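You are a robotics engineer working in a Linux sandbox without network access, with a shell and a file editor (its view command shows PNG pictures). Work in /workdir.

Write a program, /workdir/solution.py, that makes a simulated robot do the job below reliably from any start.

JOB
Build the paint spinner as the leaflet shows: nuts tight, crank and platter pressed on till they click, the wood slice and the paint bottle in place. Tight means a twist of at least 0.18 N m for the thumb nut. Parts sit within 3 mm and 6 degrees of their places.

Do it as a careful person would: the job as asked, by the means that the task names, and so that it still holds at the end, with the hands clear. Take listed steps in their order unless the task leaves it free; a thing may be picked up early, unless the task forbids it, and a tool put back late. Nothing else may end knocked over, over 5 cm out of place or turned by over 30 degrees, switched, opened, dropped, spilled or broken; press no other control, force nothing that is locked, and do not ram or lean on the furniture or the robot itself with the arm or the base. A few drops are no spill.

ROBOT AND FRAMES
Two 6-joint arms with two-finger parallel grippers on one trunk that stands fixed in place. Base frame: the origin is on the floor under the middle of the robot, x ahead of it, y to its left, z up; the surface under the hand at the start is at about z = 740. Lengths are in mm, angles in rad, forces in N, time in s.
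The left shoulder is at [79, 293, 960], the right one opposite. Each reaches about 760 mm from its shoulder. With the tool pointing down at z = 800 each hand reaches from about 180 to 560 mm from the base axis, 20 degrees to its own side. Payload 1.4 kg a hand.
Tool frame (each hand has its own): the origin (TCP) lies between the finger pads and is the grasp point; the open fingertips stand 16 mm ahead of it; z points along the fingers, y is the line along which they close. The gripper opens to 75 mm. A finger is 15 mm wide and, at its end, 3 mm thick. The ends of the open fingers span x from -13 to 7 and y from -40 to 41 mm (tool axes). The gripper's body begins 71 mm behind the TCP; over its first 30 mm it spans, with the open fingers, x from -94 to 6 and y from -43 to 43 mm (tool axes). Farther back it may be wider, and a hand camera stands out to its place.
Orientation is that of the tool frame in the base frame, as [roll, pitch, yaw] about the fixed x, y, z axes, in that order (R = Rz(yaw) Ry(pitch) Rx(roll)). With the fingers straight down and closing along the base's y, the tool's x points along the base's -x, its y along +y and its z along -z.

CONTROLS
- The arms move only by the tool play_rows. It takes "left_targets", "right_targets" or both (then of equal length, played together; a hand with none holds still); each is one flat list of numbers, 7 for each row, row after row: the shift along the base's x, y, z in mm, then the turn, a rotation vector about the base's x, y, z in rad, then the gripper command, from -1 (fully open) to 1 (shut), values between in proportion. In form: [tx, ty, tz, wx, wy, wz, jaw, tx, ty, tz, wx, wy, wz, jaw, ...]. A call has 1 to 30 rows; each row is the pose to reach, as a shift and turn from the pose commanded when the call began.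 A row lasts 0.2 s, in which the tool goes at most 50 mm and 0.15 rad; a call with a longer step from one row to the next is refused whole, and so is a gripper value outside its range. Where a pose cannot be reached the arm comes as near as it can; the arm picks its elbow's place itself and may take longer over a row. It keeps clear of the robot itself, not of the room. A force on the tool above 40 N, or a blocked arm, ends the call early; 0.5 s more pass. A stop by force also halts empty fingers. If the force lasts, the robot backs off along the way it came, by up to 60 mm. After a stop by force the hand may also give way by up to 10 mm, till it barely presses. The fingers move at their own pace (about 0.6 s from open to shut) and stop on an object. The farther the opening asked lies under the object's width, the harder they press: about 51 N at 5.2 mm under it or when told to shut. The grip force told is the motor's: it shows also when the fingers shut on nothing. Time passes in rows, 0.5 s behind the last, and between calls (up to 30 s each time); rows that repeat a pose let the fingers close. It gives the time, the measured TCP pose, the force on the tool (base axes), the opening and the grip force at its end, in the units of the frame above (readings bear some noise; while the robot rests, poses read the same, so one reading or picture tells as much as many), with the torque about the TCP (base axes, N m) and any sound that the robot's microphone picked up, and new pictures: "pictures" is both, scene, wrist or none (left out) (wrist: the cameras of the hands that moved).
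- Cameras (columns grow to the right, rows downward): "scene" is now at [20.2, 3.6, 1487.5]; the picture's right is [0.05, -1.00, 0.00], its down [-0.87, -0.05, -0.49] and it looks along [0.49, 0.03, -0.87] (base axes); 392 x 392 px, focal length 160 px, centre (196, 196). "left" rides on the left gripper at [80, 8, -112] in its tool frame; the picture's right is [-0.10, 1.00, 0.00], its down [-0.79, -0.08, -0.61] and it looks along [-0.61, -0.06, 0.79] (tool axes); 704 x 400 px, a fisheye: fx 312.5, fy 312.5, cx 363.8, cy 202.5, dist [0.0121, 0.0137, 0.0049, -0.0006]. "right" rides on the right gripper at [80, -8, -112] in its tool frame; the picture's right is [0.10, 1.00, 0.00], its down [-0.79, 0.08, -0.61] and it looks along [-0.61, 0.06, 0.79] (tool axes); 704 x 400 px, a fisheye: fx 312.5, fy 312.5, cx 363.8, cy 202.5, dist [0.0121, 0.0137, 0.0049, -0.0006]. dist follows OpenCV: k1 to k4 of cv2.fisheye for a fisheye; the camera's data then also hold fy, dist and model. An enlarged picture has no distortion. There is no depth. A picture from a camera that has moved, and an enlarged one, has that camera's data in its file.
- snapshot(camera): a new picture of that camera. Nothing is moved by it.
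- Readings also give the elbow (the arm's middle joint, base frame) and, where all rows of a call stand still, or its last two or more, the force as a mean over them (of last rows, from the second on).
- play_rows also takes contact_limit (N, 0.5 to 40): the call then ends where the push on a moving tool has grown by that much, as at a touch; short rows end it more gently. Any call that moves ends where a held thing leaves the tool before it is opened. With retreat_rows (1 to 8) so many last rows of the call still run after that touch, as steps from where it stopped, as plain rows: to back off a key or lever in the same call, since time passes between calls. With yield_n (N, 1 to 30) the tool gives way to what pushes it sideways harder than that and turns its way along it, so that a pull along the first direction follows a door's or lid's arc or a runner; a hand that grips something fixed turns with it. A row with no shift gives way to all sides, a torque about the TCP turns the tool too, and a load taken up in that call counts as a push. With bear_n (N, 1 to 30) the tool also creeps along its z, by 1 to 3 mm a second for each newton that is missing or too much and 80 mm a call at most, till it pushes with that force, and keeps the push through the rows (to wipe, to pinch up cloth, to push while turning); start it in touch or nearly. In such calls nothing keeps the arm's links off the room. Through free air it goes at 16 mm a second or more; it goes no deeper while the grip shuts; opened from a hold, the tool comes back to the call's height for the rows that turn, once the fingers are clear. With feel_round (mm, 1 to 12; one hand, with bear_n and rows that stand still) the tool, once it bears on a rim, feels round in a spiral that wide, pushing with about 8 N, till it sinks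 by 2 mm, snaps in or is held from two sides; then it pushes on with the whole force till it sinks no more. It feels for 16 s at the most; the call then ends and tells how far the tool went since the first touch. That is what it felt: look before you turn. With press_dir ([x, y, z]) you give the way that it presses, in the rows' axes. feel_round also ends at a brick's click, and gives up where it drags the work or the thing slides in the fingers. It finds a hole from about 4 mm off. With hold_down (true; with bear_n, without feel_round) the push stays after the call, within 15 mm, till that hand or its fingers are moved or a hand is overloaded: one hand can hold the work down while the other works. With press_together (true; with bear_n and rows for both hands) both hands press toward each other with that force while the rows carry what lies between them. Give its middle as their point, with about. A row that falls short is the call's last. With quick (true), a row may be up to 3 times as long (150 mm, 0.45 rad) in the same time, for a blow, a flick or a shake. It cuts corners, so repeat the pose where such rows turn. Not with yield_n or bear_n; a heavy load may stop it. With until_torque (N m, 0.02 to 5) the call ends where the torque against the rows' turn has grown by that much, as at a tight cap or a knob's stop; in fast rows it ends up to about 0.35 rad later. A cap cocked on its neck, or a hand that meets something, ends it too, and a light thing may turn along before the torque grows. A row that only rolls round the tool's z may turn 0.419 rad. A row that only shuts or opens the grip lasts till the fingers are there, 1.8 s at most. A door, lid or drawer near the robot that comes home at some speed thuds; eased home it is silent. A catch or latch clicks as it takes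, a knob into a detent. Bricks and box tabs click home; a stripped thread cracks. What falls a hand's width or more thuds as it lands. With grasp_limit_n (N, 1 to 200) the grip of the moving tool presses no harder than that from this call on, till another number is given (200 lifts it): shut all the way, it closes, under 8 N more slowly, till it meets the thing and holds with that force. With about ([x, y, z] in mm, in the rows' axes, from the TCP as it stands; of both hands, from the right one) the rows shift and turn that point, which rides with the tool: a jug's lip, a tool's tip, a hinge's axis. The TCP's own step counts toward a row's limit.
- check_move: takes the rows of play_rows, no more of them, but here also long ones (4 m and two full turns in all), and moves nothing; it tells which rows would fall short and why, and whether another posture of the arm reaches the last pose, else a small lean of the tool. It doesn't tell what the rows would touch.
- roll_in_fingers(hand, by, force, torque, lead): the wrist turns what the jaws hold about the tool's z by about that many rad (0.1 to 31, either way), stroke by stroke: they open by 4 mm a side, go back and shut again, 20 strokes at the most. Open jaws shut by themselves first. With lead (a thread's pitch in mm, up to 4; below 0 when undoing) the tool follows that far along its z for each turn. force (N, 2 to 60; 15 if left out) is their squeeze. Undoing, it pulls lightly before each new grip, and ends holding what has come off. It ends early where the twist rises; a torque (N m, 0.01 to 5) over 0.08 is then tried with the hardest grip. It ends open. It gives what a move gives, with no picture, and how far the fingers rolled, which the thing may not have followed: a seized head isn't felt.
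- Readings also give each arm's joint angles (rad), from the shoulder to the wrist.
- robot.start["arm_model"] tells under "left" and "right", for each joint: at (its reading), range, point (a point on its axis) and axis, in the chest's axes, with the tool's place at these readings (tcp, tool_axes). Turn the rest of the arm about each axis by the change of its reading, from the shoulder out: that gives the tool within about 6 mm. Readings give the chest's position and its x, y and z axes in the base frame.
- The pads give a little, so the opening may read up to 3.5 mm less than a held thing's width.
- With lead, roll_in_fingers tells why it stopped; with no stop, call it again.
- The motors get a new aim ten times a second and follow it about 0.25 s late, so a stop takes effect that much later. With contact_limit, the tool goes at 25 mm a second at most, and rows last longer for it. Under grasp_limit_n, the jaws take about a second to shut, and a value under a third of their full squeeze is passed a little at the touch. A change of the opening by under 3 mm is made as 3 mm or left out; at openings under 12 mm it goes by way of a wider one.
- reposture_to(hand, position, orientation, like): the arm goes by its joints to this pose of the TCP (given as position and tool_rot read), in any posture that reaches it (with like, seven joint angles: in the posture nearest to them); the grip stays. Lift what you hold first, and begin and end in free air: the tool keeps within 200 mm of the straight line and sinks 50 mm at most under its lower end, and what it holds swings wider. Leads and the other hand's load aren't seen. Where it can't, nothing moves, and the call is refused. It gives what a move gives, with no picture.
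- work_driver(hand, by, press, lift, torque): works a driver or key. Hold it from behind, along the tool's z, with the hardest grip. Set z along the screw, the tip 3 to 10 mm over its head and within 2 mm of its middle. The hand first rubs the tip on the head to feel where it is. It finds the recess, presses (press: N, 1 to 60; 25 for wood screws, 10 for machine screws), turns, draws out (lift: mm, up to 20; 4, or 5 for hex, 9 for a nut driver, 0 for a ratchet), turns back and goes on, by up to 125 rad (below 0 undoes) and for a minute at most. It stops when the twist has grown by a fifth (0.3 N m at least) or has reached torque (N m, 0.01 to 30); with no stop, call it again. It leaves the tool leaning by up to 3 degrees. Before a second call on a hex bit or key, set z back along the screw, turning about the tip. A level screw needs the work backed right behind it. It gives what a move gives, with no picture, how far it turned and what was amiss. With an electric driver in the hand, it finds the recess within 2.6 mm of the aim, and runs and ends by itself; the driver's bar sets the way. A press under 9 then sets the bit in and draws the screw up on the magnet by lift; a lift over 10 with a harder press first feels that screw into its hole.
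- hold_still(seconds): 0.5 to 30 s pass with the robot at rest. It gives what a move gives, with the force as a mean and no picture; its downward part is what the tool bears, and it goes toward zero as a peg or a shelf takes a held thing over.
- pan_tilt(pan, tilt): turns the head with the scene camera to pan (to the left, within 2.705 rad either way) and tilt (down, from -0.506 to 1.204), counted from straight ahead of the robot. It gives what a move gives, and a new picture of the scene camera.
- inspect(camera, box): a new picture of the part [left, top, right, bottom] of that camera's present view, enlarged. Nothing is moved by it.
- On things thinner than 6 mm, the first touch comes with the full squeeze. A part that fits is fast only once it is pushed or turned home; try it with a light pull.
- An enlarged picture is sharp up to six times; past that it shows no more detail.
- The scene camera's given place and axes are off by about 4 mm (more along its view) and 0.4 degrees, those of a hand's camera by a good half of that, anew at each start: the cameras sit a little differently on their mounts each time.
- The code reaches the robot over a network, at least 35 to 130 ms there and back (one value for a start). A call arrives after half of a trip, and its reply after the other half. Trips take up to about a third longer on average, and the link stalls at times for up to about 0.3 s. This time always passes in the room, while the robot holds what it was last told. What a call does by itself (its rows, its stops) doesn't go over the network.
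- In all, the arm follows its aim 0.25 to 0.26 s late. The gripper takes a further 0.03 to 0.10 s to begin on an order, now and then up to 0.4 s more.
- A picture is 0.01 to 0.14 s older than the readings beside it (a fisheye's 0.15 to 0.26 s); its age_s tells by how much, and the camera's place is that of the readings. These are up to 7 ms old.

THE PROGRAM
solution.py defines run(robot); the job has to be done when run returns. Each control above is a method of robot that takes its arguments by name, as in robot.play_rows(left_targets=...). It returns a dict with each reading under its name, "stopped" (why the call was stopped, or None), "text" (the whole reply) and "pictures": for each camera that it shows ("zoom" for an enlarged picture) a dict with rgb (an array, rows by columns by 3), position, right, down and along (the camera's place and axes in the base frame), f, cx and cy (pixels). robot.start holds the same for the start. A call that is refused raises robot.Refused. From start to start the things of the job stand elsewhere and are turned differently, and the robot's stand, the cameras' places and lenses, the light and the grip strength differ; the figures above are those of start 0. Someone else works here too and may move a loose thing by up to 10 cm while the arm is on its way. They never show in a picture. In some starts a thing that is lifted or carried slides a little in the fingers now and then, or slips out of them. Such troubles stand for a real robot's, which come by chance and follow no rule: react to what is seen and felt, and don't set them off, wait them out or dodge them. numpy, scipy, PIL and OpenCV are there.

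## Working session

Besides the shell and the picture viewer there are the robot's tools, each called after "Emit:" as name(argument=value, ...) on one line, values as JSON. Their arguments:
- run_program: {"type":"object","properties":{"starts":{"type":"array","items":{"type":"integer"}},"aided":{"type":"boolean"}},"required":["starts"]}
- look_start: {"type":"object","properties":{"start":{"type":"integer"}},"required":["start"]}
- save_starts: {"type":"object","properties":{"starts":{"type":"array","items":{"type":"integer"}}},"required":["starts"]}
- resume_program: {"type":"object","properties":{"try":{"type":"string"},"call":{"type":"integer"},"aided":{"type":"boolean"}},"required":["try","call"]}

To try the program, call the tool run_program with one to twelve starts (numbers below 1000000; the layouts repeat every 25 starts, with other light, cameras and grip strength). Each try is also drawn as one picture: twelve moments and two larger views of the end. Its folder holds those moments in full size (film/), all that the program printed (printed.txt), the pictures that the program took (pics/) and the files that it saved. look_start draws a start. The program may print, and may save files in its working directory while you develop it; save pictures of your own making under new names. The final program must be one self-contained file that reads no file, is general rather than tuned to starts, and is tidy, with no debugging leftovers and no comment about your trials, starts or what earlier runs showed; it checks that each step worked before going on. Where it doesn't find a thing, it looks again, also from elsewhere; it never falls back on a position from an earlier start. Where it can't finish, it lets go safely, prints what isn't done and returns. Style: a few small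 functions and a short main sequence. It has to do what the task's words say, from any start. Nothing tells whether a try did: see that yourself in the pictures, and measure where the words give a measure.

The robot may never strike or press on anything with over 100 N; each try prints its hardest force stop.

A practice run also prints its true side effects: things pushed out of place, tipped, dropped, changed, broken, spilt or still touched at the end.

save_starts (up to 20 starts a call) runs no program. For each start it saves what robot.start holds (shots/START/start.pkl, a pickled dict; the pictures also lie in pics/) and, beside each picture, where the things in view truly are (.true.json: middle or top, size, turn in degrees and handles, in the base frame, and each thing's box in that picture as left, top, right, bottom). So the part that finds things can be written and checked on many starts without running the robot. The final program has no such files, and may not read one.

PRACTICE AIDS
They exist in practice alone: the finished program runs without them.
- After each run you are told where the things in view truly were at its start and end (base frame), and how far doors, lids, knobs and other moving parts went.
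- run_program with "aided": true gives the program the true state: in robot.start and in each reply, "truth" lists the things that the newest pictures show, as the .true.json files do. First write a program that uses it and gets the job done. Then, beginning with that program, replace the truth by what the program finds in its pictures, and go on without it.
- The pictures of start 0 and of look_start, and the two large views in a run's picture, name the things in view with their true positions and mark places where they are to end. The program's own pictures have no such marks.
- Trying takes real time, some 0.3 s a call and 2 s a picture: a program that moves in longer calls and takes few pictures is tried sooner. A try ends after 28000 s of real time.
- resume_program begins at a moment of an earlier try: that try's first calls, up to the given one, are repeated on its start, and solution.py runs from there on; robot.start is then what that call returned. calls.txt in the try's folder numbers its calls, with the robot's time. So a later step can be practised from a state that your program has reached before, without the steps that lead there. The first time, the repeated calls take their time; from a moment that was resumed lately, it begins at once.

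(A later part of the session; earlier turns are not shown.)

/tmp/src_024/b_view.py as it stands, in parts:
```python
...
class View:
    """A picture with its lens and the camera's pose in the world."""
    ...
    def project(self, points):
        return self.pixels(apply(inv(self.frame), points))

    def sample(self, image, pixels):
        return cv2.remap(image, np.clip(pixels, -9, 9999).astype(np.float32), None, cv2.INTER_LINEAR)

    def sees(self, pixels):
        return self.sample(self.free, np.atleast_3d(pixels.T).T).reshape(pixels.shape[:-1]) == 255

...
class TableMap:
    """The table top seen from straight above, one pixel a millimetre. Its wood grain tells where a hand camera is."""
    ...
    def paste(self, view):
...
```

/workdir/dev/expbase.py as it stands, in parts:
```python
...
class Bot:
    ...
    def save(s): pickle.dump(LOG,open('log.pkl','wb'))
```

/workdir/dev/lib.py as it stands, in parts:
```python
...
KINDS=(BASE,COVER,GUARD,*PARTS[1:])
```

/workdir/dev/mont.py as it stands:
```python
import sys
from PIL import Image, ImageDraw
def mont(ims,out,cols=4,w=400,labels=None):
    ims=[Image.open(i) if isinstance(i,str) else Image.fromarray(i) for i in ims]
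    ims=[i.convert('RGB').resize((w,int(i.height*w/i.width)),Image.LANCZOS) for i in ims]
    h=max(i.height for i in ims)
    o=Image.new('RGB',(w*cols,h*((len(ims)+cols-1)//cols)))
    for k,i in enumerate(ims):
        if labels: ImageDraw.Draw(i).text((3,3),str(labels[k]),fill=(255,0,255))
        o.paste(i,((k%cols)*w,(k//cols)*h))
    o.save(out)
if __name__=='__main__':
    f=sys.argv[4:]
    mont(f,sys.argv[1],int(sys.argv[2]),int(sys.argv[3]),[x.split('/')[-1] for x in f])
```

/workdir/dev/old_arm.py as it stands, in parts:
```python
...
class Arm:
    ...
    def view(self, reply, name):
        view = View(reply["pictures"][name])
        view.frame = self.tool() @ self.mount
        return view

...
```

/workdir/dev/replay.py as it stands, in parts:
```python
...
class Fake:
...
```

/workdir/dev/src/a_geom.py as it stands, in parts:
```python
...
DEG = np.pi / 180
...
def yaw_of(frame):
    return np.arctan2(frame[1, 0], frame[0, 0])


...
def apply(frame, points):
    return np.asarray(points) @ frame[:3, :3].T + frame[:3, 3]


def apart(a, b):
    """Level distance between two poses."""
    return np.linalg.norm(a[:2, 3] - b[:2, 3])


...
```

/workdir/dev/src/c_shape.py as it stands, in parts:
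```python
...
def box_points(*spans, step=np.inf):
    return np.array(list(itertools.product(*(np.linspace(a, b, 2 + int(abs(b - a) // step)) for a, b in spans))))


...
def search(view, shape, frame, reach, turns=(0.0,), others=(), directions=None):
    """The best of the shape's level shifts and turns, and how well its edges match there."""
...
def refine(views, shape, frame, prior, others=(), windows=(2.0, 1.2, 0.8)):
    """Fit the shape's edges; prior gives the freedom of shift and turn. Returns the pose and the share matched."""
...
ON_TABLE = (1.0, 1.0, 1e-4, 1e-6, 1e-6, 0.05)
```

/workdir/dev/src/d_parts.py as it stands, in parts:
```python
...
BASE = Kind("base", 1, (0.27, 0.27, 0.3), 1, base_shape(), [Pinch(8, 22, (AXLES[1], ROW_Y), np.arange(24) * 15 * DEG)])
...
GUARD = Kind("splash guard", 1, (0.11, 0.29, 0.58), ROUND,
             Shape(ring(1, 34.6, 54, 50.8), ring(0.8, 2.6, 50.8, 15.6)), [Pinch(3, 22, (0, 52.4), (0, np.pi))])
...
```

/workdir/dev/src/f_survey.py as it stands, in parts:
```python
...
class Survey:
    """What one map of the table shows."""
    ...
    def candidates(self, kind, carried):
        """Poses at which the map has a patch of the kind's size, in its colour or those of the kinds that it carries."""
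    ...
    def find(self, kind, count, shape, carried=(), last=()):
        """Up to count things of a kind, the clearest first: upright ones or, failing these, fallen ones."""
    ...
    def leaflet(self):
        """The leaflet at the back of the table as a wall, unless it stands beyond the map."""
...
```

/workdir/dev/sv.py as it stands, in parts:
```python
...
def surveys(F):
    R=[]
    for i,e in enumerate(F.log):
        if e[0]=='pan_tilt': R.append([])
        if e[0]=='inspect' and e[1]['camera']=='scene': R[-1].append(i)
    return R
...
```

```bash
cd /workdir; ls runs | tail -20; ls runs/033_start217 | head; head -20 runs/033_start217/notes.txt; echo; sed -n 300,375p runs/033_start215/notes.txt | cut -c1-200
```

```text
030_start205
030_start206
030_start207
030_start208
030_start209
030_start210
030_start211
032_start205
033_start212
033_start213
033_start214
033_start215
033_start216
033_start217
033_start218
033_start219
033_start220
033_start221
033_start222
033_start223
calls.txt
ckpt.pkl
film
film.png
log.pkl
notes.txt
pics
printed.txt
shots.pkl
solution.py
  13 SETBACK the base is not to be seen
  13 RETRY 2
  24 survey 18 [589.  -94.3] -89.78
  35 start error left [14.9 -4.2 -3.9] [4.4 0.5 2.6]
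  35 start error right [ 3.2 -8.1 -0.6] [1.6 1.5 0.3]
  35 scene error 2 4.00 [0.  0.1]
  35 CARRY cover left 20.00 False [468.1 -43.9] [560. 180.] 11.43
  39   fix 39 ((38), 38) [12.6 -4.1 -6.6] [5.3 1.6 2.8]
  40   see cover [-0.1 -1.  -0.6] 0.25 ev0.76 0.76
  41   settle [-0.   0.4 -1.4] [0.1 0.2 0.1] [0. 0. 0. 0. 0. 0.]
  44   fix 44 ((53), 53) [13.2 -4.9 -5.7] [5.6 1.6 2.5]
  45   see cover [ 0.2 -0.   0.3] -0.08 ev0.76 0.80
  46   settle [ 2.2 -0.6 -0.6] [-0.1 -0.3  0.1] [0. 0. 0. 0. 0. 0.]
  47   settle [-1.1  0.8 -2.2] [0.2 0.2 0. ] [ 0.2  0.9 -1.3 -0.7  0.3 -0.1]
  48   settle [-0.9  0.9 -0.9] [ 0.2  0.2 -0.1] [ 0.2  1.4 -0.4 -1.1  0.3 -0.1]
  49  width 40.90 55.60 [0.6, -0.8, 4.4]
  51   fix 51 ((45), 45) [13.7 -4.  -5.8] [5.7 1.2 2.6]
  52   see cover [-1.   0.8  0. ] 0.05 ev0.72 0.77
  52  picked [ 0.7 -0.1 -0.8] [-0.5  0.2  0.2]
  55   fix 55 ((207), 221) [12.6 -5.9 -3. ] [5.1 1.2 2.5]

 384   see cover [ 0.2 -0.4  0.5] -0.04 ev0.79 0.81
 384 CARRY cover left 0.00 True [480.5 479.1] [410.5 173.8] 2.25
 388   fix 388 ((302), 324) [ 3.4 -8.  -1.2] [ 1.5  0.1 -0.9]
 389   see cover [-0.1 -0.1 -0.4] 0.09 ev0.76 0.78
 390   settle [-0.5 -0.3  0.1] [0.1 0.  0.1] [ 1.7  1.4 -6.7 -1.2 -1.9 -2. ]
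 393   fix 393 ((323), 347) [ 3.7 -8.  -0.8] [ 1.4  0.1 -0.8]
 394   see cover [ 0.   0.1 -0. ] -0.01 ev0.71 0.75
 395   settle [ 0.5 -1.2 -0.7] [-0.  0. -0.] [ 1.7  1.4 -6.7 -1.2 -1.9 -2. ]
 396  width 41.20 59.80 [0.0, -0.5, 2.0]
 398   fix 398 ((330), 351) [ 3.8 -8.  -0.9] [ 1.4  0.1 -0.8]
 399   see cover [ 0.3  0.2 -0.2] -0.02 ev0.66 0.74
 399  picked [ 1.2  0.  -0.3] [-0.   0.   0.1]
 403   fix 403 ((309), 311) [ 1.4 -6.  -0.5] [ 1.2  0.5 -0.5]
 404   grasp [-0.1 -0.1  3.9] [-0.1 -0.1 -0.1] 0.75 41.00
 404   see base [-0.3 -0.3  0.2] 0.09 ev0.67 0.75
 404  hover [-2.3 -0.4 17. ] [ 0.4 -0.4  0.3]
 405   settle [1.3 1.2 2.8] [ 0.1 -0.5  0.2] [ 1.7  1.4 -6.7 -1.2 -1.9 -2. ]
 406   settle [ 0.  -0.9  1.6] [-0.  -0.2 -0. ] [ 2.3 -0.1 -6.8 -1.1 -1.1 -1.8]
 408   fix 408 ((303), 306) [ 1.2 -7.  -0.8] [ 1.2  0.5 -0.7]
 409   grasp [ 0.  -0.  -0.1] [ 0.1 -0.1 -0. ] 0.73 41.00
 409   see base [-0.1 -0.  -0. ] 0.02 ev0.63 0.72
 409  hover [ 1.  -0.3  5.4] [-0.1 -0.  -0.2]
 410   sink [ 1.2  0.3 22. ] [0.2, -1.2, 6.7]
 411   peck [ 1.9 -0.3 29.5] [0.2, -0.3, -1.1]
 412   sink [ 0.1  0.7 13.5] [-0.4, 0.2, -0.4]
 413   sink [0.7 0.3 2.5] [-0.3, 0.6, 3.2]
 414   sink [0.5 0.1 1.2] [-0.3, 0.5, 6.0]
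 419   fix 419 ((327), 331) [ 0.8 -7.2 -0.7] [ 1.1  0.5 -0.8]
 420   see base [-0.   0.1 -0. ] -0.03 ev0.65 0.70
 420  SEATED cover [0.  0.8 2.8] 1.33 0.09 0.55
 420 SETBACK the cover does not sit well
 420 RETRY 2
 435 survey 9 [405.4 173.9] -87.16
 435 WORK point to push on left 0.00 0.81
 438   fix 438 ((321), 340) [ 0.3 -6.1  0.4] [ 0.9  0.7 -0.5]
 439   see base [-0.5  0.1  0.3] -0.17 ev0.65 0.75
 439  SEATED cover [-0.   0.3  3.7] 2.19 0.18 0.56
 439 CARRY cover left 10.00 True [410.4 174.3] [410.1 174.3] 2.62
 442   fix 442 ((371), 374) [ 1.  -8.2  0.2] [ 1.2  0.7 -0.8]
 443   see cover [ 0.7 -1.1 -1. ] -0.06 ev0.71 0.77
 444   settle [ 0.1 -2.1  1.2] [0.  0.  0.2] [ 2.3 -0.1 -4.  -1.1 -1.1 -1.8]
 447   fix 447 ((348), 351) [ 1.3 -7.6  0.2] [ 1.2  0.7 -0.8]
 448   see cover [ 0.  -0.3 -0.3] 0.04 ev0.66 0.79
 449   settle [-0.3 -1.7  1.6] [-0.1 -0.1  0.3] [ 2.3 -0.1 -4.  -1.1 -1.1 -1.8]
 450  width 41.20 59.90 [-0.2, 0.8, 2.5]
 452   fix 452 ((321), 322) [ 1.1 -6.7  0. ] [ 1.1  0.7 -0.6]
 453   see cover [ 0.1 -0.1 -0.1] 0.00 ev0.73 0.78
 453  picked [-2.9 -0.  -2.4] [-0.2 -0.2  0.1]
 456   fix 456 ((316), 320) [ 1.4 -5.9 -0.3] [ 1.2  0.5 -0.5]
 457   grasp [ 0.1  0.  -0.1] [-1.1 -0.   0.2] 0.75 41.20
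 457   see base [ 0.2 -0.5 -0.1] 0.03 ev0.69 0.78
 457  hover [-1.8 -0.9 18.6] [ 0.5 -0.3  0.1]
 458   settle [ 1.6 -2.   4.1] [-0.  -0.2  0. ] [ 2.3 -0.1 -4.  -1.1 -1.1 -1.8]
 459   settle [-0.  -0.8 -0.2] [-0.  -0.2  0. ] [ 1.4 -0.8 -6.5  1.2 -0.8 -0.9]
 461   fix 461 ((320), 324) [ 1.4 -6.6 -0.3] [ 1.2  0.7 -0.5]
 462   grasp [-0.  0. -0.] [-0.6  0.   0.1] 0.75 41.20
 462   see base [-0.1 -0.  -0.1] -0.00 ev0.70 0.77
 462  hover [-0.6  0.3  7.4] [ 0.5  0.2 -0.1]
 463   sink [ 1.1  0.8 13.3] [0.0, -0.2, 1.2]
 464   sink [ 0.1  1.  -0.6] [-0.4, -0.2, 1.5]
 469   fix 469 ((364), 368) [ 1.1 -8.3 -0.4] [ 1.2  0.7 -0.7]
 470   see base [ 0.  -0.1  0. ] 0.01 ev0.69 0.74
 470  SEATED cover [-0.1  0.2 -0.5] 0.30 -0.31 0.54
 470 CHECKPOINT 9 resume call 470
 470 CARRY thumb nut right 0.00 False [ 376.4 -242.6] [320.   0.] 7.62
 475   fix 475 ((348), 357) [-7.3 -5.2  1.7] [-1.1 -1.  -0.1]
 476   see thumb nut [0.2 0.  0.1] -0.22 ev0.67 0.85
 477   settle [3.  1.  1.2] [ 0.  -0.3  0.2] [0. 0. 0. 0. 0. 0.]
 478   settle [0.8 0.3 0.5] [ 0.1 -0.3  0.1] [ 0.4  0.3 -2.1  0.6 -0.1  0.2]
 481   fix 481 ((321), 325) [-6.9 -5.4  1.6] [-1.1 -1.  -0.1]
 482   see thumb nut [-0. -0. -0.] 0.27 ev0.66 0.85
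 483   settle [ 2.1 -0.5  1.2] [ 0.1 -0.  -0.1] [ 0.4  0.3 -2.1  0.6 -0.1  0.2]
 484  width 23.00 59.70 [-1.1, -0.5, 0.7]
 486   fix 486 ((385), 391) [-7.  -5.6  1.5] [-1.1 -0.9 -0.1]
 487   see thumb nut [0. 0. 0.] 6.57 ev0.45 0.88
 487  picked [-4.4  0.1 -4.3] [-0.1 -0.6 -6.5]
```

```bash
cd /workdir; cat dev/devlog.py; cat dev/build.sh; cat dev/shots.py
```

```text
# ==== development only
import pickle as _pickle, time as _time, traceback as _tb, os as _os
np.set_printoptions(precision=1, suppress=True, linewidth=170)
NOTES, SHOTS = [], []


def note(*a):
    line = " ".join("%.2f" % x if isinstance(x, float) else str(x) for x in a).replace("np.int64", "")
    open("notes.txt", "a").write("%4d %s\n" % (len(LOGGED.log) - 1, line))


def shot(views, shape, frame, others, share):
    out = []
    for v in views:
        p, _ = shape.edges(frame, v, others, 1.0)
        out.append((v.call, v.frame, np.float32(v.project(apply(frame, p)))))
    SHOTS.append((out, frame, share))


def checkpoint(bench, steps):
    pass
    arms = [{k: v for k, v in vars(a).items() if k not in ("bench", "first_view", "misses", "pinch", "held", "last_grip")} for a in bench.arms]
    import copy as _c
    NOTES.append(_c.deepcopy(dict(arms=arms, parked=[a in bench.parked for a in bench.arms], scene_error=bench.scene_error, yaws=[s.yaw for s in steps], rises=[s.rise for s in steps],
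                                  done=len(bench.mounted), key=_key(bench.state), call=len(LOGGED.log) - 1 + OFFSET[0])))
    note("CHECKPOINT", len(bench.mounted), "resume call", len(LOGGED.log) - 1 + OFFSET[0])


def final_pictures(bench):
    try: bench.survey()
    except Failure as e: note("FINAL SURVEY", e)


def _key(state):
    return np.r_[state["left_position"], state["right_position"], state["left_tool_rot"], state["right_tool_rot"], state["time_s"] / 20]


RESUME, OFFSET = False, [0]
CKPT = globals().get('CKPT', ['/workdir/runs/*/ckpt.pkl'])


def resumed(robot):
    import glob
    found = [c for f in glob.glob(CKPT[0]) for c in _pickle.load(open(f, "rb"))]
    found = [c for c in found if len(CKPT) < 2 or c["done"] == CKPT[1]]
    c = min(found, key=lambda c: np.abs(c["key"] - _key(robot.start)).sum())
    OFFSET[0] = c["call"]
    note("RESUMED", c["done"], np.abs(c["key"] - _key(robot.start)).sum())
    bench, steps = Bench.__new__(Bench), leaflet_steps()
    bench.robot, bench.state, bench.arms = robot, robot.start, []
    for d in c["arms"]:
        a = Arm.__new__(Arm); vars(a).update(d); a.bench = bench; a.misses = Counter(); a.pinch = a.held = a.last_grip = None; bench.arms.append(a)
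    bench.base, bench.things, bench.mounted, bench.scene_error = Thing(BASE, np.eye(4), BASE.shape), [], [], c["scene_error"]
    bench.parked = {a for a, p in zip(bench.arms, c["parked"]) if p}
    bench.clicked, bench.steps, bench.doubtful, bench.dropped = False, steps, None, set()
    for s, y in zip(steps, c["yaws"]): s.yaw = y
    for s, y in zip(steps[:c["done"]], c.get("rises", [0] * 20)): s.rise = y
    for a in bench.arms: a.sag = a.sag * (np.abs(a.sag).max() < 0.009)
    for s in steps[:c["done"]]: bench.count_in(None, s)
    bench.things = [Thing(BASE, upright(450, 0, TABLE_Z), Shape(Layer(0, 100, circle(400))))]
    if np.abs(c["key"] - _key(robot.start)).sum() > 5:
        bench.parked = set()
        for a in bench.arms: a.start_afresh(); a.opening = 75
    bench.survey()
    return bench


class _Logged:
    def __init__(self, robot):
        self._robot, self.start, self.Refused = robot, robot.start, robot.Refused
        self.log = [("start", {}, self._strip(robot.start), 0)]

    def _strip(self, r):
        r = dict(r)
        r["pictures"] = {k: {a: b for a, b in p.items() if a != "rgb"} for k, p in r.get("pictures", {}).items()}
        return r

    def __getattr__(self, name):
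        def call(**k):
            try:
                r = getattr(self._robot, name)(**k)
            except self.Refused as e:
                self.log.append((name, k, {"refused": str(e)}, _time.time()))
                raise
            self.log.append((name, k, self._strip(r), _time.time()))
            odd = [l for l in r["text"].split("\n") if ("out of reach" in l or not l.startswith(("time_s", "left", "right", "chest", "head", "taken", "truth", "stops so far"))) and name not in ("inspect", "snapshot", "pan_tilt")]
            if odd: note("  TEXT", " | ".join(odd)[:400])
            return r
        return call


_run = run


def run(robot):
    global LOGGED, RESUME
    RESUME = robot.start["time_s"] > 5
    LOGGED = _Logged(robot)
    t = _time.time()
    try:
        _run(LOGGED)
    except Exception:
        print(_tb.format_exc()[-700:]); note(_tb.format_exc())
    finally:
        _pickle.dump((LOGGED.log, NOTES), open("log.pkl", "wb"))
        _pickle.dump(NOTES, open("ckpt.pkl", "wb"))
        _pickle.dump(SHOTS, open("shots.pkl", "wb"))
        import resource; print("real time %.0f, cpu %.0f, rss %d" % (_time.time() - t, _time.process_time(), resource.getrusage(0).ru_maxrss >> 10))
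#!/bin/sh
cd /workdir; cat dev/src/*.py "$@" dev/devlog.py > solution.py; python3 -c "import solution"; python3 -m pyflakes solution.py 2>/dev/null | head
exec(open('dev/lib.py').read())
# shots.py run first_call last_call [w|z] : overlays of fits
run=sys.argv[1]; F=Fake(run); S=pickle.load(open(run+'/shots.pkl','rb')); ims={}
calls=[(int(a.split('-')[0]),int(a.split('-')[-1])) for a in sys.argv[2].split(',')]; mode=sys.argv[3] if len(sys.argv)>3 else 'z'
for out,frame,share in S:
    for k,(call,fr,px) in enumerate(out):
        if any(a<=call<=b for a,b in calls) and 'wz'[k] in mode:
            if call not in ims: ims[call]=[F.pic(call)['rgb'].copy(),[]]
            im,l=ims[call]; col=[(255,0,255),(0,255,255),(255,255,0),(0,255,0)][len(l)%4]; l.append('%.2f'%share)
            if 'n' not in mode:
                for u in px[::(1 if k else 2)]: cv2.circle(im,tuple(np.int32(u*8)),(10 if k else 5),col,-1,cv2.LINE_AA,3)
n=len(ims); cols=min(n,int(sys.argv[4]) if len(sys.argv)>4 else 4)
mont([v[0] for v in ims.values()],'/tmp/o.png',cols,min(704,1400//cols),[f'{c} {" ".join(v[1])}' for c,v in ims.items()])
```

View /workdir/runs/033_start217/film.png

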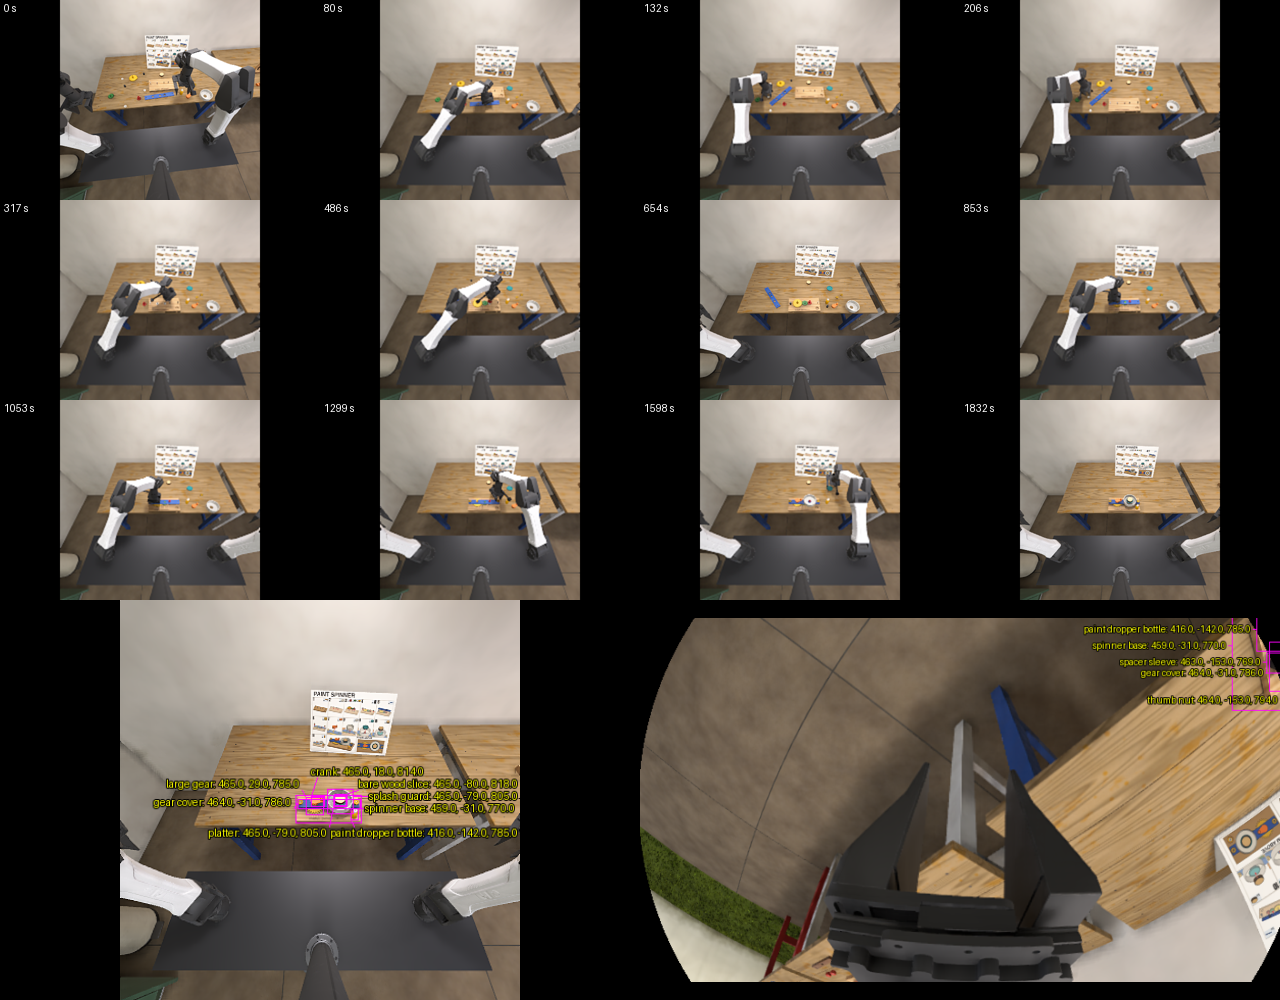

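```bash
cd /workdir; cat dev/lib.py; cat dev/replay.py; cat dev/sv.py; cat runs/033_start217/printed.txt; cat runs/033_start215/printed.txt
```

```text
import sys,pickle,glob,time
sys.path.insert(0,'/workdir/dev')
for _f in sorted(glob.glob('/workdir/dev/src/*.py')): exec(compile(open(_f).read(),_f,'exec'))
from mont import mont
from replay import Fake
np.set_printoptions(precision=2,suppress=True,linewidth=170)
def grid_pic(view,T,ua,va,ur,vr,s=4,w=0,step=10):
    """rectify on the plane of frame T spanned by axes ua (right), va (down)"""
    U,V=np.meshgrid(np.arange(ur[0],ur[1],np.sign(ur[1]-ur[0])/s),np.arange(vr[0],vr[1],np.sign(vr[1]-vr[0])/s))
    P=np.full(U.shape+(3,),float(w)); P[...,ua]=U; P[...,va]=V
    im=view.sample(view.rgb,view.project(apply(T,P))).copy()
    for k in range(int(min(ur))//step*step,int(max(ur))+1,step):
        c=int(abs(k-ur[0])*s); im[:,c:c+1]=im[:,c:c+1]*.6+(np.array([100,0,0]) if k==0 else np.array([0,100,100])); cv2.putText(im,str(k),(c+1,10),0,.3,(255,255,0))
    for k in range(int(min(vr))//step*step,int(max(vr))+1,step):
        c=int(abs(k-vr[0])*s); im[c:c+1]=im[c:c+1]*.6+(np.array([100,0,0]) if k==0 else np.array([0,100,100])); cv2.putText(im,str(k),(1,c+10),0,.3,(255,255,0))
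    return im
def draw(view,shape,frame,im=None,col=(255,0,255),others=(),k=1,spacing=1.0):
    if im is None: im=cv2.resize(view.rgb,None,fx=k,fy=k,interpolation=cv2.INTER_CUBIC)
    p,t=shape.edges(frame,view,others,spacing)
    if len(p):
        for u in (view.project(apply(frame,p))+.5)*k-.5: cv2.circle(im,tuple(np.int32(u*8)),8,col,-1,cv2.LINE_AA,3)
    return im
def save(im,f='/tmp/o.png'): cv2.imwrite(f,np.clip(im,0,255).astype(np.uint8)[...,::-1])
def tiles_of(F):
    out=[]
    for i,e in enumerate(F.log):
        if e[0]=='inspect' and e[1]['camera']=='scene': out.append(View(F.pic(i)))
        elif out: break
    return out
def note(*a): pass
class LOGGED: log=[0]
def shot(*a): pass
def checkpoint(*a): pass
KINDS=(BASE,COVER,GUARD,*PARTS[1:])
import pickle, glob, numpy as np, cv2
class Refused(Exception): pass
class Fake:
    Refused=Refused
    def __init__(s,run):
        s.run=run; s.log,s.notes=pickle.load(open(run+'/log.pkl','rb')); s.i=0; s.files={}
        F={c:sorted(glob.glob(f'{run}/pics/*_{c}.png'),key=lambda f:int(f.split('/')[-1].split('_')[0])) for c in('scene','left','right','zoom')}
        for i,e in enumerate(s.log):
            for c in e[2].get('pictures',{}): s.files[i,c]=F[c].pop(0) if F[c] else None
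        s.start=s.reply(0)
    def file(s,i): return [f for (j,c),f in s.files.items() if j==i][0]
    def pic(s,i): return list(s.reply(i)['pictures'].values())[0]
    def reply(s,i):
        r=dict(s.log[i][2]); r['pictures']={c:dict(p,rgb=cv2.imread(s.files[i,c])[...,::-1].copy()) for c,p in r.get('pictures',{}).items()}
        return r
    def __getattr__(s,name):
        def call(**k):
            s.i+=1
            if s.i>=len(s.log): raise SystemExit('end of log')
            if s.log[s.i][0]!=name: raise SystemExit(f'diverged at {s.i}: {name} vs {s.log[s.i][0]}')
            if 'refused' in s.log[s.i][2]: raise Refused(s.log[s.i][2]['refused'])
            return s.reply(s.i)
        return call
exec(open('dev/lib.py').read())
def surveys(F):
    R=[]
    for i,e in enumerate(F.log):
        if e[0]=='pan_tilt': R.append([])
        if e[0]=='inspect' and e[1]['camera']=='scene': R[-1].append(i)
    return R
def bench_at(run,k):
    F=Fake(run); R=surveys(F); C=F.notes; c=[c for c in C if c['call']<R[k][0]]
    B=Bench.__new__(Bench); B.scene_error=C[0]['scene_error']; B.mounted=[]; B.doubtful=None; B.base=Thing(BASE,np.eye(4),BASE.shape); B.things=[]
    steps=B.steps=leaflet_steps()
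    if c:
        c=c[-1]; n=c['done']+(k==-1 and 'is built' in open(run+'/printed.txt').read())
        for s,y,r in zip(steps[:n],c['yaws'],c['rises']): s.yaw,s.rise=y,r; B.count_in(None,s,s.frame())
    return B,[View(F.pic(i)) for i in R[k]]
Setback: the base is not to be seen
Setback: the sleeve is not where it was
The paint spinner is built.
real time 3087, cpu 454, rss 426
Setback: the cover does not sit well
The paint spinner is built.
real time 4259, cpu 1124, rss 532
```

```bash
cd /workdir; cat > /tmp/a.py <<'E'
exec(open('dev/sv.py').read())
F=Fake('runs/033_start217'); R=surveys(F); print(R[:3])
ims=[]
for k in (0,1):
    t=TableMap([View(F.pic(i)) for i in R[k]]); s=Survey(t)
    print('k',k, s.top.sum())
    n=0
    for frame,col in itertools.islice(s.candidates(BASE,()),6):
        step=2.5/BASE.shape.radius; turns=[f+j*step for f in (0,np.pi) for j in range(-6,7)]
        sc,fr=search(t.view,BASE.shape,frame,9,turns,directions=s.directions)
        fr2,sh=refine([t.view],BASE.shape,fr,ON_TABLE)
        print(frame[:2,3],yaw_of(frame)/DEG,'col %.2f'%col,'score %.2f share %.2f'%(sc,sh),fr2[:2,3],yaw_of(fr2)/DEG)
    im=t.rgb.copy(); im[~s.top]*=0.5
    ims.append(im[::-1,::-1])
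save(cv2.resize(np.vstack(ims),None,fx=.7,fy=.7,interpolation=cv2.INTER_AREA))
E
python /tmp/a.py
```

```text
[[4, 5, 6, 7, 8, 9, 10, 11, 12, 13], [15, 16, 17, 18, 19, 20, 21, 22, 23, 24], [26, 27, 28, 29, 30, 31, 32, 33, 34, 35]]
k 0 610290
[591.6  -95.42] 89.99999999999999 col 0.12 score 0.72 share 0.73 [587.52 -94.26] -89.78448059671256
[ 579.8  -251.83] 84.99999999999999 col 0.07 score 0.18 share 0.41 [ 583.83 -244.73] 87.71561901353294
[573.89 235.1 ] 89.99999999999999 col 0.06 score 0.26 share 0.42 [568.59 237.98] 89.96866744748041
[792.28 291.17] 89.99999999999999 col 0.06 score 0.09 share 0.33 [801.45 296.13] -91.90891256456207
k 1 610290
[591.6  -95.42] 89.99999999999999 col 0.56 score 0.72 share 0.74 [587.51 -94.27] -89.77686514191744
[ 591.6  -254.78] 89.99999999999999 col 0.21 score 0.19 share 0.43 [ 583.68 -246.86] -92.67454512412773
[591.6   63.94] 89.99999999999999 col 0.18 score 0.19 share 0.44 [586.69  55.97] 89.98768780806147
[ 452.9 -169.2] 0.0 col 0.10 score -0.03 share 0.25 [ 445.01 -168.24] 0.7775433883629976
[ 736.2  -186.91] 175.0 col 0.08 score -0.02 share 0.32 [ 735.3 -181.9] 173.30119649889693
[452.9   -9.84] 0.0 col 0.07 score -0.03 share 0.22 [450.8  -13.98] 176.28220793204844
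```

View /tmp/o.png

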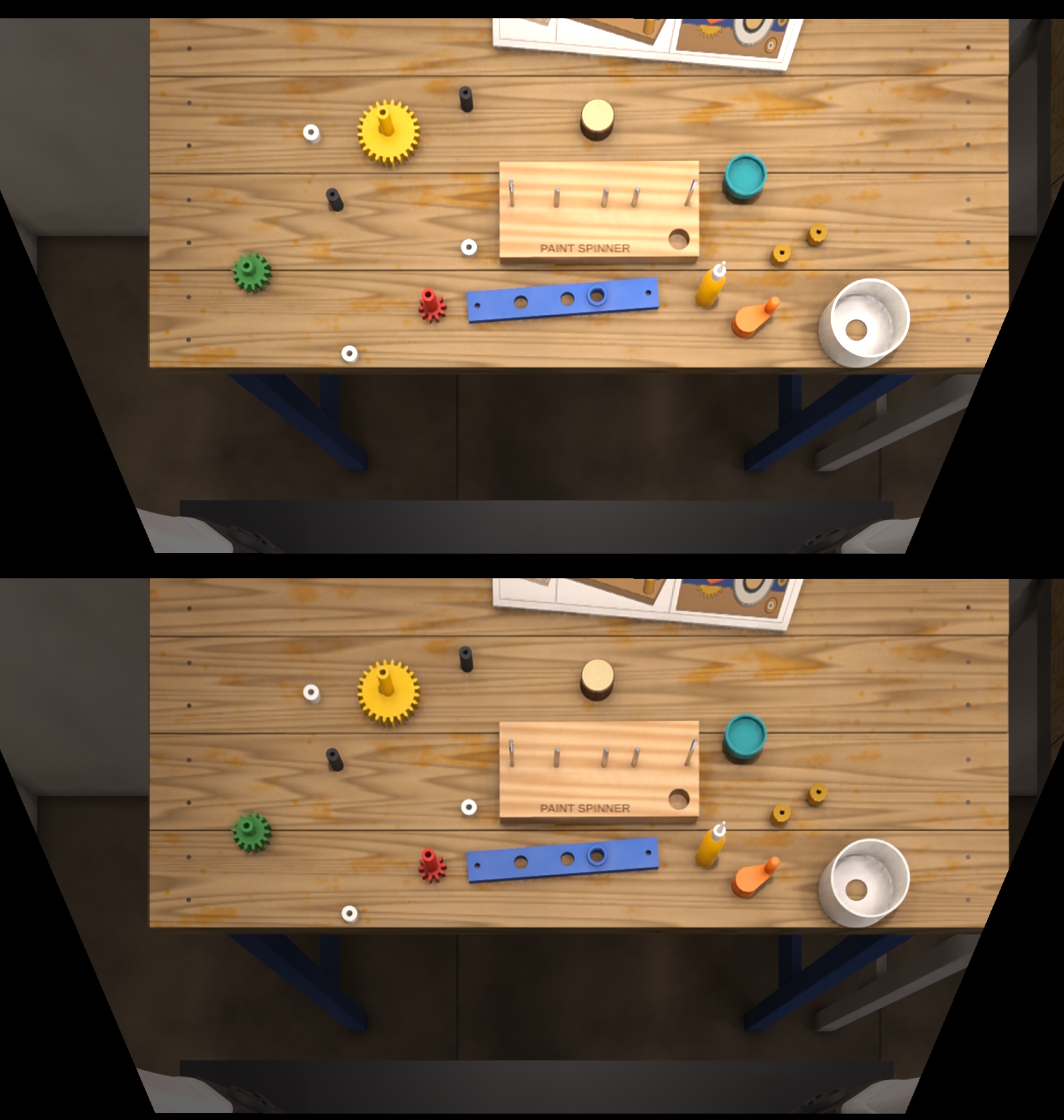

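```bash
cd /workdir; cat > /tmp/a.py <<'E'
exec(open('dev/sv.py').read())
import os
for run in sorted(glob.glob('runs/03[03]_*')+glob.glob('runs/02[034]_*')):
    try:
        F=Fake(run); R=surveys(F)
        t=TableMap([View(F.pic(i)) for i in R[0]]); s=Survey(t)
    except Exception as e:
        print(run,'skip',type(e)); continue
    c=list(itertools.islice(s.candidates(BASE,()),2))
    b=s.find(BASE,1,BASE.shape)
    fr=b[0].frame
    pts=apply(fr,box_points((-120,90),(-40,-10),(18,18),step=5))
    px=np.int32(t.view.project(pts)); rgb=np.median(t.rgb[px[:,1],px[:,0]],axis=0); w=np.median(s.wood[px[:,1],px[:,0]],axis=0)
    print(run[5:],['%.2f'%x[1] for x in c],'base rgb',rgb,'wood',np.exp(w)-10,'tint',np.log(rgb+10)-w,flush=True)
E
timeout 560 python /tmp/a.py
```

```text
020_start126 ['0.53', '0.20'] base rgb [222.86 174.2  123.61] wood [182.46 140.64  94.99] tint [0.19 0.2  0.24]
020_start127 ['0.49', '0.21'] base rgb [224.44 187.59 144.23] wood [184.28 152.81 113.51] tint [0.19 0.19 0.22]
020_start129 ['0.55', '0.21'] base rgb [210.31 172.55 126.56] wood [172.5  139.72  98.39] tint [0.19 0.2  0.23]
020_start130 ['0.52', '0.20'] base rgb [185.51 156.93 115.62] wood [146.93 121.55  87.01] tint [0.22 0.24 0.26]
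020_start133 ['0.60', '0.25'] base rgb [208.21 164.65 117.  ] wood [165.99 129.91  90.18] tint [0.22 0.22 0.24]
020_start136 ['0.55', '0.24'] base rgb [209.54 166.87 121.8 ] wood [166.17 129.13  90.15] tint [0.22 0.24 0.27]
020_start139 ['0.55', '0.23'] base rgb [204.5  168.35 127.26] wood [167.83 136.62 100.3 ] tint [0.19 0.2  0.22]
020_start142 ['0.54', '0.23'] base rgb [190.9 152.5 110. ] wood [154.71 122.19  85.51] tint [0.2  0.21 0.23]
020_start147 ['0.52', '0.21'] base rgb [220.43 181.29 135.76] wood [178.96 145.52 102.95] tint [0.2  0.21 0.26]
020_start149 ['0.40', '0.23'] base rgb [207. 178. 135.] wood [173.   146.46 106.2 ] tint [0.17 0.18 0.22]
023_start155 ['0.53', '0.20'] base rgb [209.81 170.53 121.6 ] wood [165.64 132.62  91.04] tint [0.22 0.24 0.26]
023_start157 ['0.53', '0.21'] base rgb [197.65 162.01 121.96] wood [159.88 129.24  94.58] tint [0.2  0.21 0.23]
023_start158 ['0.51', '0.24'] base rgb [203.8  166.74 126.05] wood [167.8  135.76  99.52] tint [0.18 0.19 0.22]
023_start163 ['0.57', '0.21'] base rgb [219.42 186.94 144.5 ] wood [175.62 147.6  108.99] tint [0.21 0.22 0.26]
023_start166 ['0.52', '0.23'] base rgb [224.75 186.95 147.36] wood [186.06 153.58 115.8 ] tint [0.18 0.19 0.22]
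023_start167 ['0.56', '0.22'] base rgb [228.72 188.89 145.83] wood [186.06 151.29 112.69] tint [0.2  0.21 0.24]
023_start168 ['0.58', '0.24'] base rgb [170.57 142.27 105.76] wood [131.3  107.01  76.36] tint [0.25 0.26 0.29]
023_start169 ['0.42', '0.22'] base rgb [250.26 205.32 155.2 ] wood [205.89 167.57 121.63] tint [0.19 0.19 0.23]
023_start170 ['0.59', '0.21'] base rgb [213.96 177.42 132.92] wood [165.87 134.91  98.58] tint [0.24 0.26 0.27]
023_start171 ['0.58', '0.21'] base rgb [202.23 162.09 121.05] wood [161.83 127.81  90.58] tint [0.21 0.22 0.26]
023_start173 ['0.55', '0.23'] base rgb [249.78 201.16 146.53] wood [197.07 155.28 108.68] tint [0.23 0.24 0.28]
023_start174 ['0.21', '0.13'] base rgb [267.14 218.51 161.61] wood [222.46 176.97 125.68] tint [0.18 0.2  0.23]
024_start175 ['0.53', '0.22'] base rgb [190.74 151.64 105.19] wood [159.72 124.61  85.07] tint [0.17 0.18 0.19]
024_start176 ['0.15', '0.08'] base rgb [271.03 240.37 186.41] wood [233.95 198.69 150.37] tint [0.14 0.18 0.2 ]
024_start177 ['0.53', '0.21'] base rgb [227.55 176.83 128.63] wood [186.62 143.09  99.66] tint [0.19 0.2  0.23]
024_start178 ['0.45', '0.23'] base rgb [198.24 164.22 120.83] wood [161.36 132.5   94.51] tint [0.19 0.2  0.22]
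024_start179 ['0.24', '0.15'] base rgb [261.79 218.58 161.24] wood [218.65 179.99 127.19] tint [0.17 0.18 0.22]
024_start181 ['0.48', '0.20'] base rgb [232.94 187.66 138.18] wood [191.46 152.05 107.5 ] tint [0.19 0.2  0.23]
024_start184 ['0.52', '0.21'] base rgb [198.48 166.31 122.75] wood [157.9 130.9  91.5] tint [0.22 0.22 0.27]
024_start185 ['0.55', '0.21'] base rgb [221.86 172.15 115.8 ] wood [183.04 140.08  89.83] tint [0.18 0.19 0.23]
024_start187 ['0.51', '0.24'] base rgb [203.31 160.85 109.55] wood [165.55 128.49  84.9 ] tint [0.19 0.21 0.23]
024_start189 ['0.33', '0.17'] base rgb [248.68 207.65 156.13] wood [210.3  174.15 126.61] tint [0.16 0.17 0.2 ]
024_start197 ['0.21', '0.11'] base rgb [275.61 219.65 154.65] wood [220.23 174.02 117.98] tint [0.22 0.22 0.25]
024_start198 ['0.56', '0.23'] base rgb [199.11 161.   115.68] wood [158.22 126.13  87.56] tint [0.22 0.23 0.25]
030_start200 ['0.40', '0.20'] base rgb [193.46 168.67 130.23] wood [162.11 140.99 105.67] tint [0.17 0.17 0.19]
030_start201 ['0.54', '0.20'] base rgb [246.74 201.45 151.37] wood [200.51 162.92 118.58] tint [0.2  0.2  0.23]
030_start202 ['0.48', '0.21'] base rgb [227.59 190.33 144.22] wood [192.99 158.29 115.84] tint [0.16 0.17 0.2 ]
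030_start203 ['0.38', '0.20'] base rgb [253.16 210.27 158.56] wood [208.56 171.26 124.33] tint [0.19 0.19 0.23]
030_start204 ['0.47', '0.22'] base rgb [237.75 181.44 132.66] wood [197.72 148.61 104.85] tint [0.18 0.19 0.22]
runs/030_start205 skip <class 'IndexError'>
030_start206 ['0.52', '0.21'] base rgb [199.22 162.83 117.77] wood [160.95 128.92  90.24] tint [0.2  0.22 0.24]
030_start207 ['0.55', '0.21'] base rgb [235.38 195.76 149.71] wood [190.39 156.67 114.82] tint [0.2  0.21 0.25]
030_start208 ['0.56', '0.24'] base rgb [198.57 160.22 114.05] wood [162.51 129.49  89.52] tint [0.19 0.2  0.22]
030_start209 ['0.46', '0.21'] base rgb [220. 173. 125.] wood [175.54 136.34  94.65] tint [0.21 0.22 0.25]
030_start210 ['0.59', '0.22'] base rgb [207.87 169.56 124.34] wood [165.46 133.23  93.32] tint [0.22 0.23 0.26]
030_start211 ['0.56', '0.25'] base rgb [194.73 162.7  124.93] wood [153.85 125.84  91.84] tint [0.22 0.24 0.28]
033_start212 ['0.52', '0.23'] base rgb [212.11 172.92 126.49] wood [172.98 139.12  97.05] tint [0.19 0.2  0.24]
033_start213 ['0.57', '0.22'] base rgb [198.2  163.65 122.93] wood [155.68 126.15  90.12] tint [0.23 0.24 0.28]
033_start214 ['0.35', '0.20'] base rgb [248.5  193.58 143.64] wood [208.67 162.22 116.91] tint [0.17 0.17 0.19]
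033_start215 ['0.51', '0.21'] base rgb [218.35 176.02 130.65] wood [177.02 141.21 101.31] tint [0.2  0.21 0.23]
033_start216 ['0.58', '0.25'] base rgb [184.88 153.27 118.62] wood [146.31 120.31  89.06] tint [0.22 0.23 0.26]
033_start217 ['0.12', '0.07'] base rgb [282.78 223.77 163.25] wood [227.74 176.02 122.39] tint [0.21 0.23 0.27]
033_start218 ['0.54', '0.24'] base rgb [195.63 156.07 117.92] wood [151.46 117.85  86.25] tint [0.24 0.26 0.28]
033_start219 ['0.59', '0.25'] base rgb [191.85 153.51 113.32] wood [148.06 116.06  82.33] tint [0.24 0.26 0.29]
033_start220 ['0.56', '0.20'] base rgb [212.16 173.62 128.14] wood [171.7  138.82  99.43] tint [0.2  0.21 0.23]
033_start221 ['0.48', '0.21'] base rgb [206.6  174.05 129.69] wood [170.13 140.62  99.49] tint [0.18 0.2  0.24]
033_start222 ['0.55', '0.23'] base rgb [213.04 169.9  119.1 ] wood [168.85 132.55  88.99] tint [0.22 0.23 0.27]
033_start223 ['0.54', '0.22'] base rgb [233.98 186.2  133.39] wood [189.5  148.65 102.95] tint [0.2  0.21 0.24]
```

```bash
cd /workdir; cat > /tmp/a.py <<'E'
exec(open('dev/sv.py').read())
part=int(sys.argv[1])
runs=[r for r in sorted(glob.glob('runs/03[03]_*')+glob.glob('runs/02[34]_*')) if '205' not in r]
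runs=[r for r in runs if r[-3:] in '174 176 179 189 197 217 203 214 168 216 219 200 212 213 220 169'.split()][part::2]
def gains(views):
    t=TableMap(views[:1]); out=[np.ones(3)]
    for view in views[1:]:
        pixels = view.project(t.grid)
        rgb, inside = view.sample(view.rgb, pixels).astype(np.float32), view.sees(pixels)
        shared = inside & t.seen
        out.append(np.median((t.rgb[shared] + 1) / (rgb[shared] + 1), axis=0)); t.paste(view)
    return np.array(out)
def scores(t):
    s=Survey(t); out=[]
    for kind in KINDS:
        th=s.find(kind,kind.count,kind.shape) if kind in (BASE,GUARD) else None
        if kind is GUARD: s.leaflet()
        if th is None:
            c=list(itertools.islice(s.candidates(kind,()),kind.count+1)); th=s.find(kind,kind.count,kind.shape)
        else:
            keep=s.unclaimed; s.unclaimed=s.top.copy(); c=list(itertools.islice(s.candidates(kind,()),kind.count+1)); s.unclaimed=keep
        out.append(min([max([col for f,col in c if apart(f,x.frame)<15],default=0) for x in th],default=-1) if len(th)==kind.count else -1)
    return np.array(out)
print([k.name[:5] for k in KINDS])
for run in runs:
    F=Fake(run); R=surveys(F); views=[View(F.pic(i)) for i in R[0]]
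    g=gains(views); t=TableMap(views)
    a=scores(t); t.rgb/=np.float32(np.median(g,axis=0)); t.view.smoothed={}; b=scores(t)
    print(run[5:],'gain',g[:,1],'\n   old',a,'\n   new',b,flush=True)
E
(timeout 560 python /tmp/a.py 0 > /tmp/a0.txt 2>&1 &  timeout 560 python /tmp/a.py 1 > /tmp/a1.txt 2>&1; wait); cat /tmp/a0.txt /tmp/a1.txt
```

```text
['base', 'cover', 'splas', 'large', 'platt', 'mediu', 'wood ', 'small', 'crank', 'paint', 'thumb', 'washe', 'sleev']
023_start168 gain [1.   1.01 1.02 1.02 1.02 0.9  0.88 1.   0.97 0.95] 
   old [0.58 0.74 0.56 0.72 0.8  0.7  0.83 0.56 0.69 0.   0.66 0.63 0.62] 
   new [0.58 0.74 0.56 0.72 0.8  0.7  0.83 0.56 0.69 0.   0.66 0.63 0.62]
023_start174 gain [1.   1.05 1.1  1.1  1.1  0.92 0.99 1.11 1.04 1.03] 
   old [0.21 0.76 0.59 0.73 0.81 0.67 0.71 0.62 0.45 0.58 0.61 0.56 0.63] 
   new [0.34 0.76 0.59 0.72 0.81 0.67 0.83 0.62 0.5  0.58 0.61 0.57 0.63]
024_start179 gain [1.   1.03 1.07 1.07 1.07 1.   1.04 1.07 1.07 1.06] 
   old [0.24 0.76 0.56 0.7  0.85 0.65 0.72 0.63 0.46 0.53 0.67 0.57 0.63] 
   new [0.42 0.77 0.57 0.7  0.85 0.65 0.79 0.63 0.56 0.52 0.67 0.58 0.63]
024_start197 gain [1.   1.06 1.12 1.12 1.12 0.87 0.89 1.04 1.05 1.09] 
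   old [0.21 0.83 0.57 0.73 0.83 0.73 0.63 0.6  0.52 0.53 0.68 0.6  0.59] 
   new [0.42 0.84 0.57 0.75 0.83 0.73 0.79 0.59 0.6  0.52 0.68 0.62 0.59]
030_start203 gain [1.   1.07 1.13 1.13 1.13 0.94 0.93 1.   1.04 1.05] 
   old [0.38 0.79 0.57 0.69 0.85 0.67 0.56 0.63 0.54 0.54 0.66 0.6  0.62] 
   new [0.46 0.79 0.57 0.69 0.85 0.68 0.72 0.62 0.61 0.54 0.66 0.61 0.62]
033_start213 gain [1.   1.07 1.14 1.14 1.13 1.01 1.04 1.12 1.03 0.99] 
   old [0.57 0.72 0.49 0.73 0.8  0.71 0.88 0.54 0.69 0.   0.61 0.63 0.63] 
   new [0.57 0.71 0.5  0.73 0.8  0.71 0.88 0.54 0.69 0.   0.61 0.63 0.63]
033_start216 gain [1.   0.95 1.   1.   1.   0.97 1.   1.   1.   1.  ] 
   old [0.58 0.75 0.58 0.74 0.82 0.68 0.85 0.56 0.75 0.   0.72 0.57 0.63] 
   new [0.58 0.75 0.58 0.74 0.82 0.68 0.85 0.56 0.75 0.   0.72 0.57 0.63]
033_start219 gain [1.   1.05 1.1  1.1  1.1  1.1  1.1  1.1  1.1  1.1 ] 
   old [0.59 0.77 0.55 0.7  0.82 0.65 0.8  0.56 0.57 0.   0.66 0.56 0.62] 
   new [0.59 0.77 0.56 0.7  0.82 0.64 0.81 0.55 0.59 0.   0.66 0.57 0.62]
['base', 'cover', 'splas', 'large', 'platt', 'mediu', 'wood ', 'small', 'crank', 'paint', 'thumb', 'washe', 'sleev']
023_start169 gain [1.   1.08 1.16 1.16 1.16 0.92 1.03 1.11 1.   0.97] 
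   old [0.42 0.76 0.56 0.73 0.8  0.65 0.69 0.63 0.6  0.   0.61 0.6  0.6 ] 
   new [0.49 0.75 0.56 0.73 0.8  0.65 0.82 0.62 0.64 0.   0.61 0.6  0.6 ]
024_start176 gain [1.   1.07 1.13 1.13 1.13 0.98 1.07 1.14 1.14 1.08] 
   old [0.15 0.78 0.62 0.76 0.81 0.72 0.68 0.47 0.   0.58 0.62 0.57 0.6 ] 
   new [0.38 0.81 0.62 0.75 0.82 0.72 0.82 0.48 0.43 0.58 0.62 0.58 0.61]
024_start189 gain [1.   1.05 1.1  1.1  1.1  0.92 0.93 0.99 0.93 0.97] 
   old [0.33 0.8  0.58 0.71 0.84 0.69 0.77 0.61 0.59 0.55 0.66 0.52 0.63] 
   new [0.31 0.8  0.58 0.71 0.84 0.69 0.75 0.61 0.58 0.55 0.66 0.52 0.63]
030_start200 gain [1.   1.05 1.1  1.09 1.09 1.06 1.1  1.1  1.1  1.1 ] 
   old [0.4  0.73 0.55 0.75 0.82 0.76 0.85 0.59 0.6  0.   0.61 0.59 0.59] 
   new [0.4  0.73 0.56 0.75 0.81 0.77 0.85 0.59 0.62 0.   0.61 0.59 0.6 ]
033_start212 gain [1.   1.02 1.04 1.04 1.04 0.93 0.95 1.04 1.   0.99] 
   old [0.52 0.83 0.56 0.76 0.8  0.7  0.83 0.62 0.71 0.   0.65 0.6  0.64] 
   new [0.52 0.83 0.56 0.76 0.8  0.7  0.83 0.62 0.71 0.   0.65 0.6  0.64]
033_start214 gain [1.   1.06 1.11 1.11 1.11 0.96 0.91 0.98 0.88 0.91] 
   old [0.35 0.79 0.57 0.74 0.83 0.7  0.83 0.59 0.57 0.56 0.63 0.57 0.62] 
   new [0.32 0.79 0.57 0.74 0.83 0.7  0.81 0.59 0.57 0.56 0.63 0.57 0.62]
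033_start217 gain [1.   1.08 1.16 1.16 1.16 0.91 0.8  0.89 0.91 0.99] 
   old [0.12 0.81 0.57 0.69 0.82 0.68 0.4  0.64 0.43 0.55 0.74 0.61 0.61] 
   new [0.1  0.8  0.57 0.69 0.82 0.68 0.39 0.64 0.42 0.55 0.74 0.61 0.61]
033_start220 gain [1.   1.09 1.19 1.18 1.18 1.07 1.14 1.19 1.16 1.14] 
   old [0.56 0.81 0.54 0.69 0.81 0.65 0.87 0.61 0.7  0.   0.59 0.59 0.61] 
   new [0.55 0.81 0.56 0.7  0.79 0.66 0.87 0.59 0.71 0.   0.59 0.6  0.62]
```

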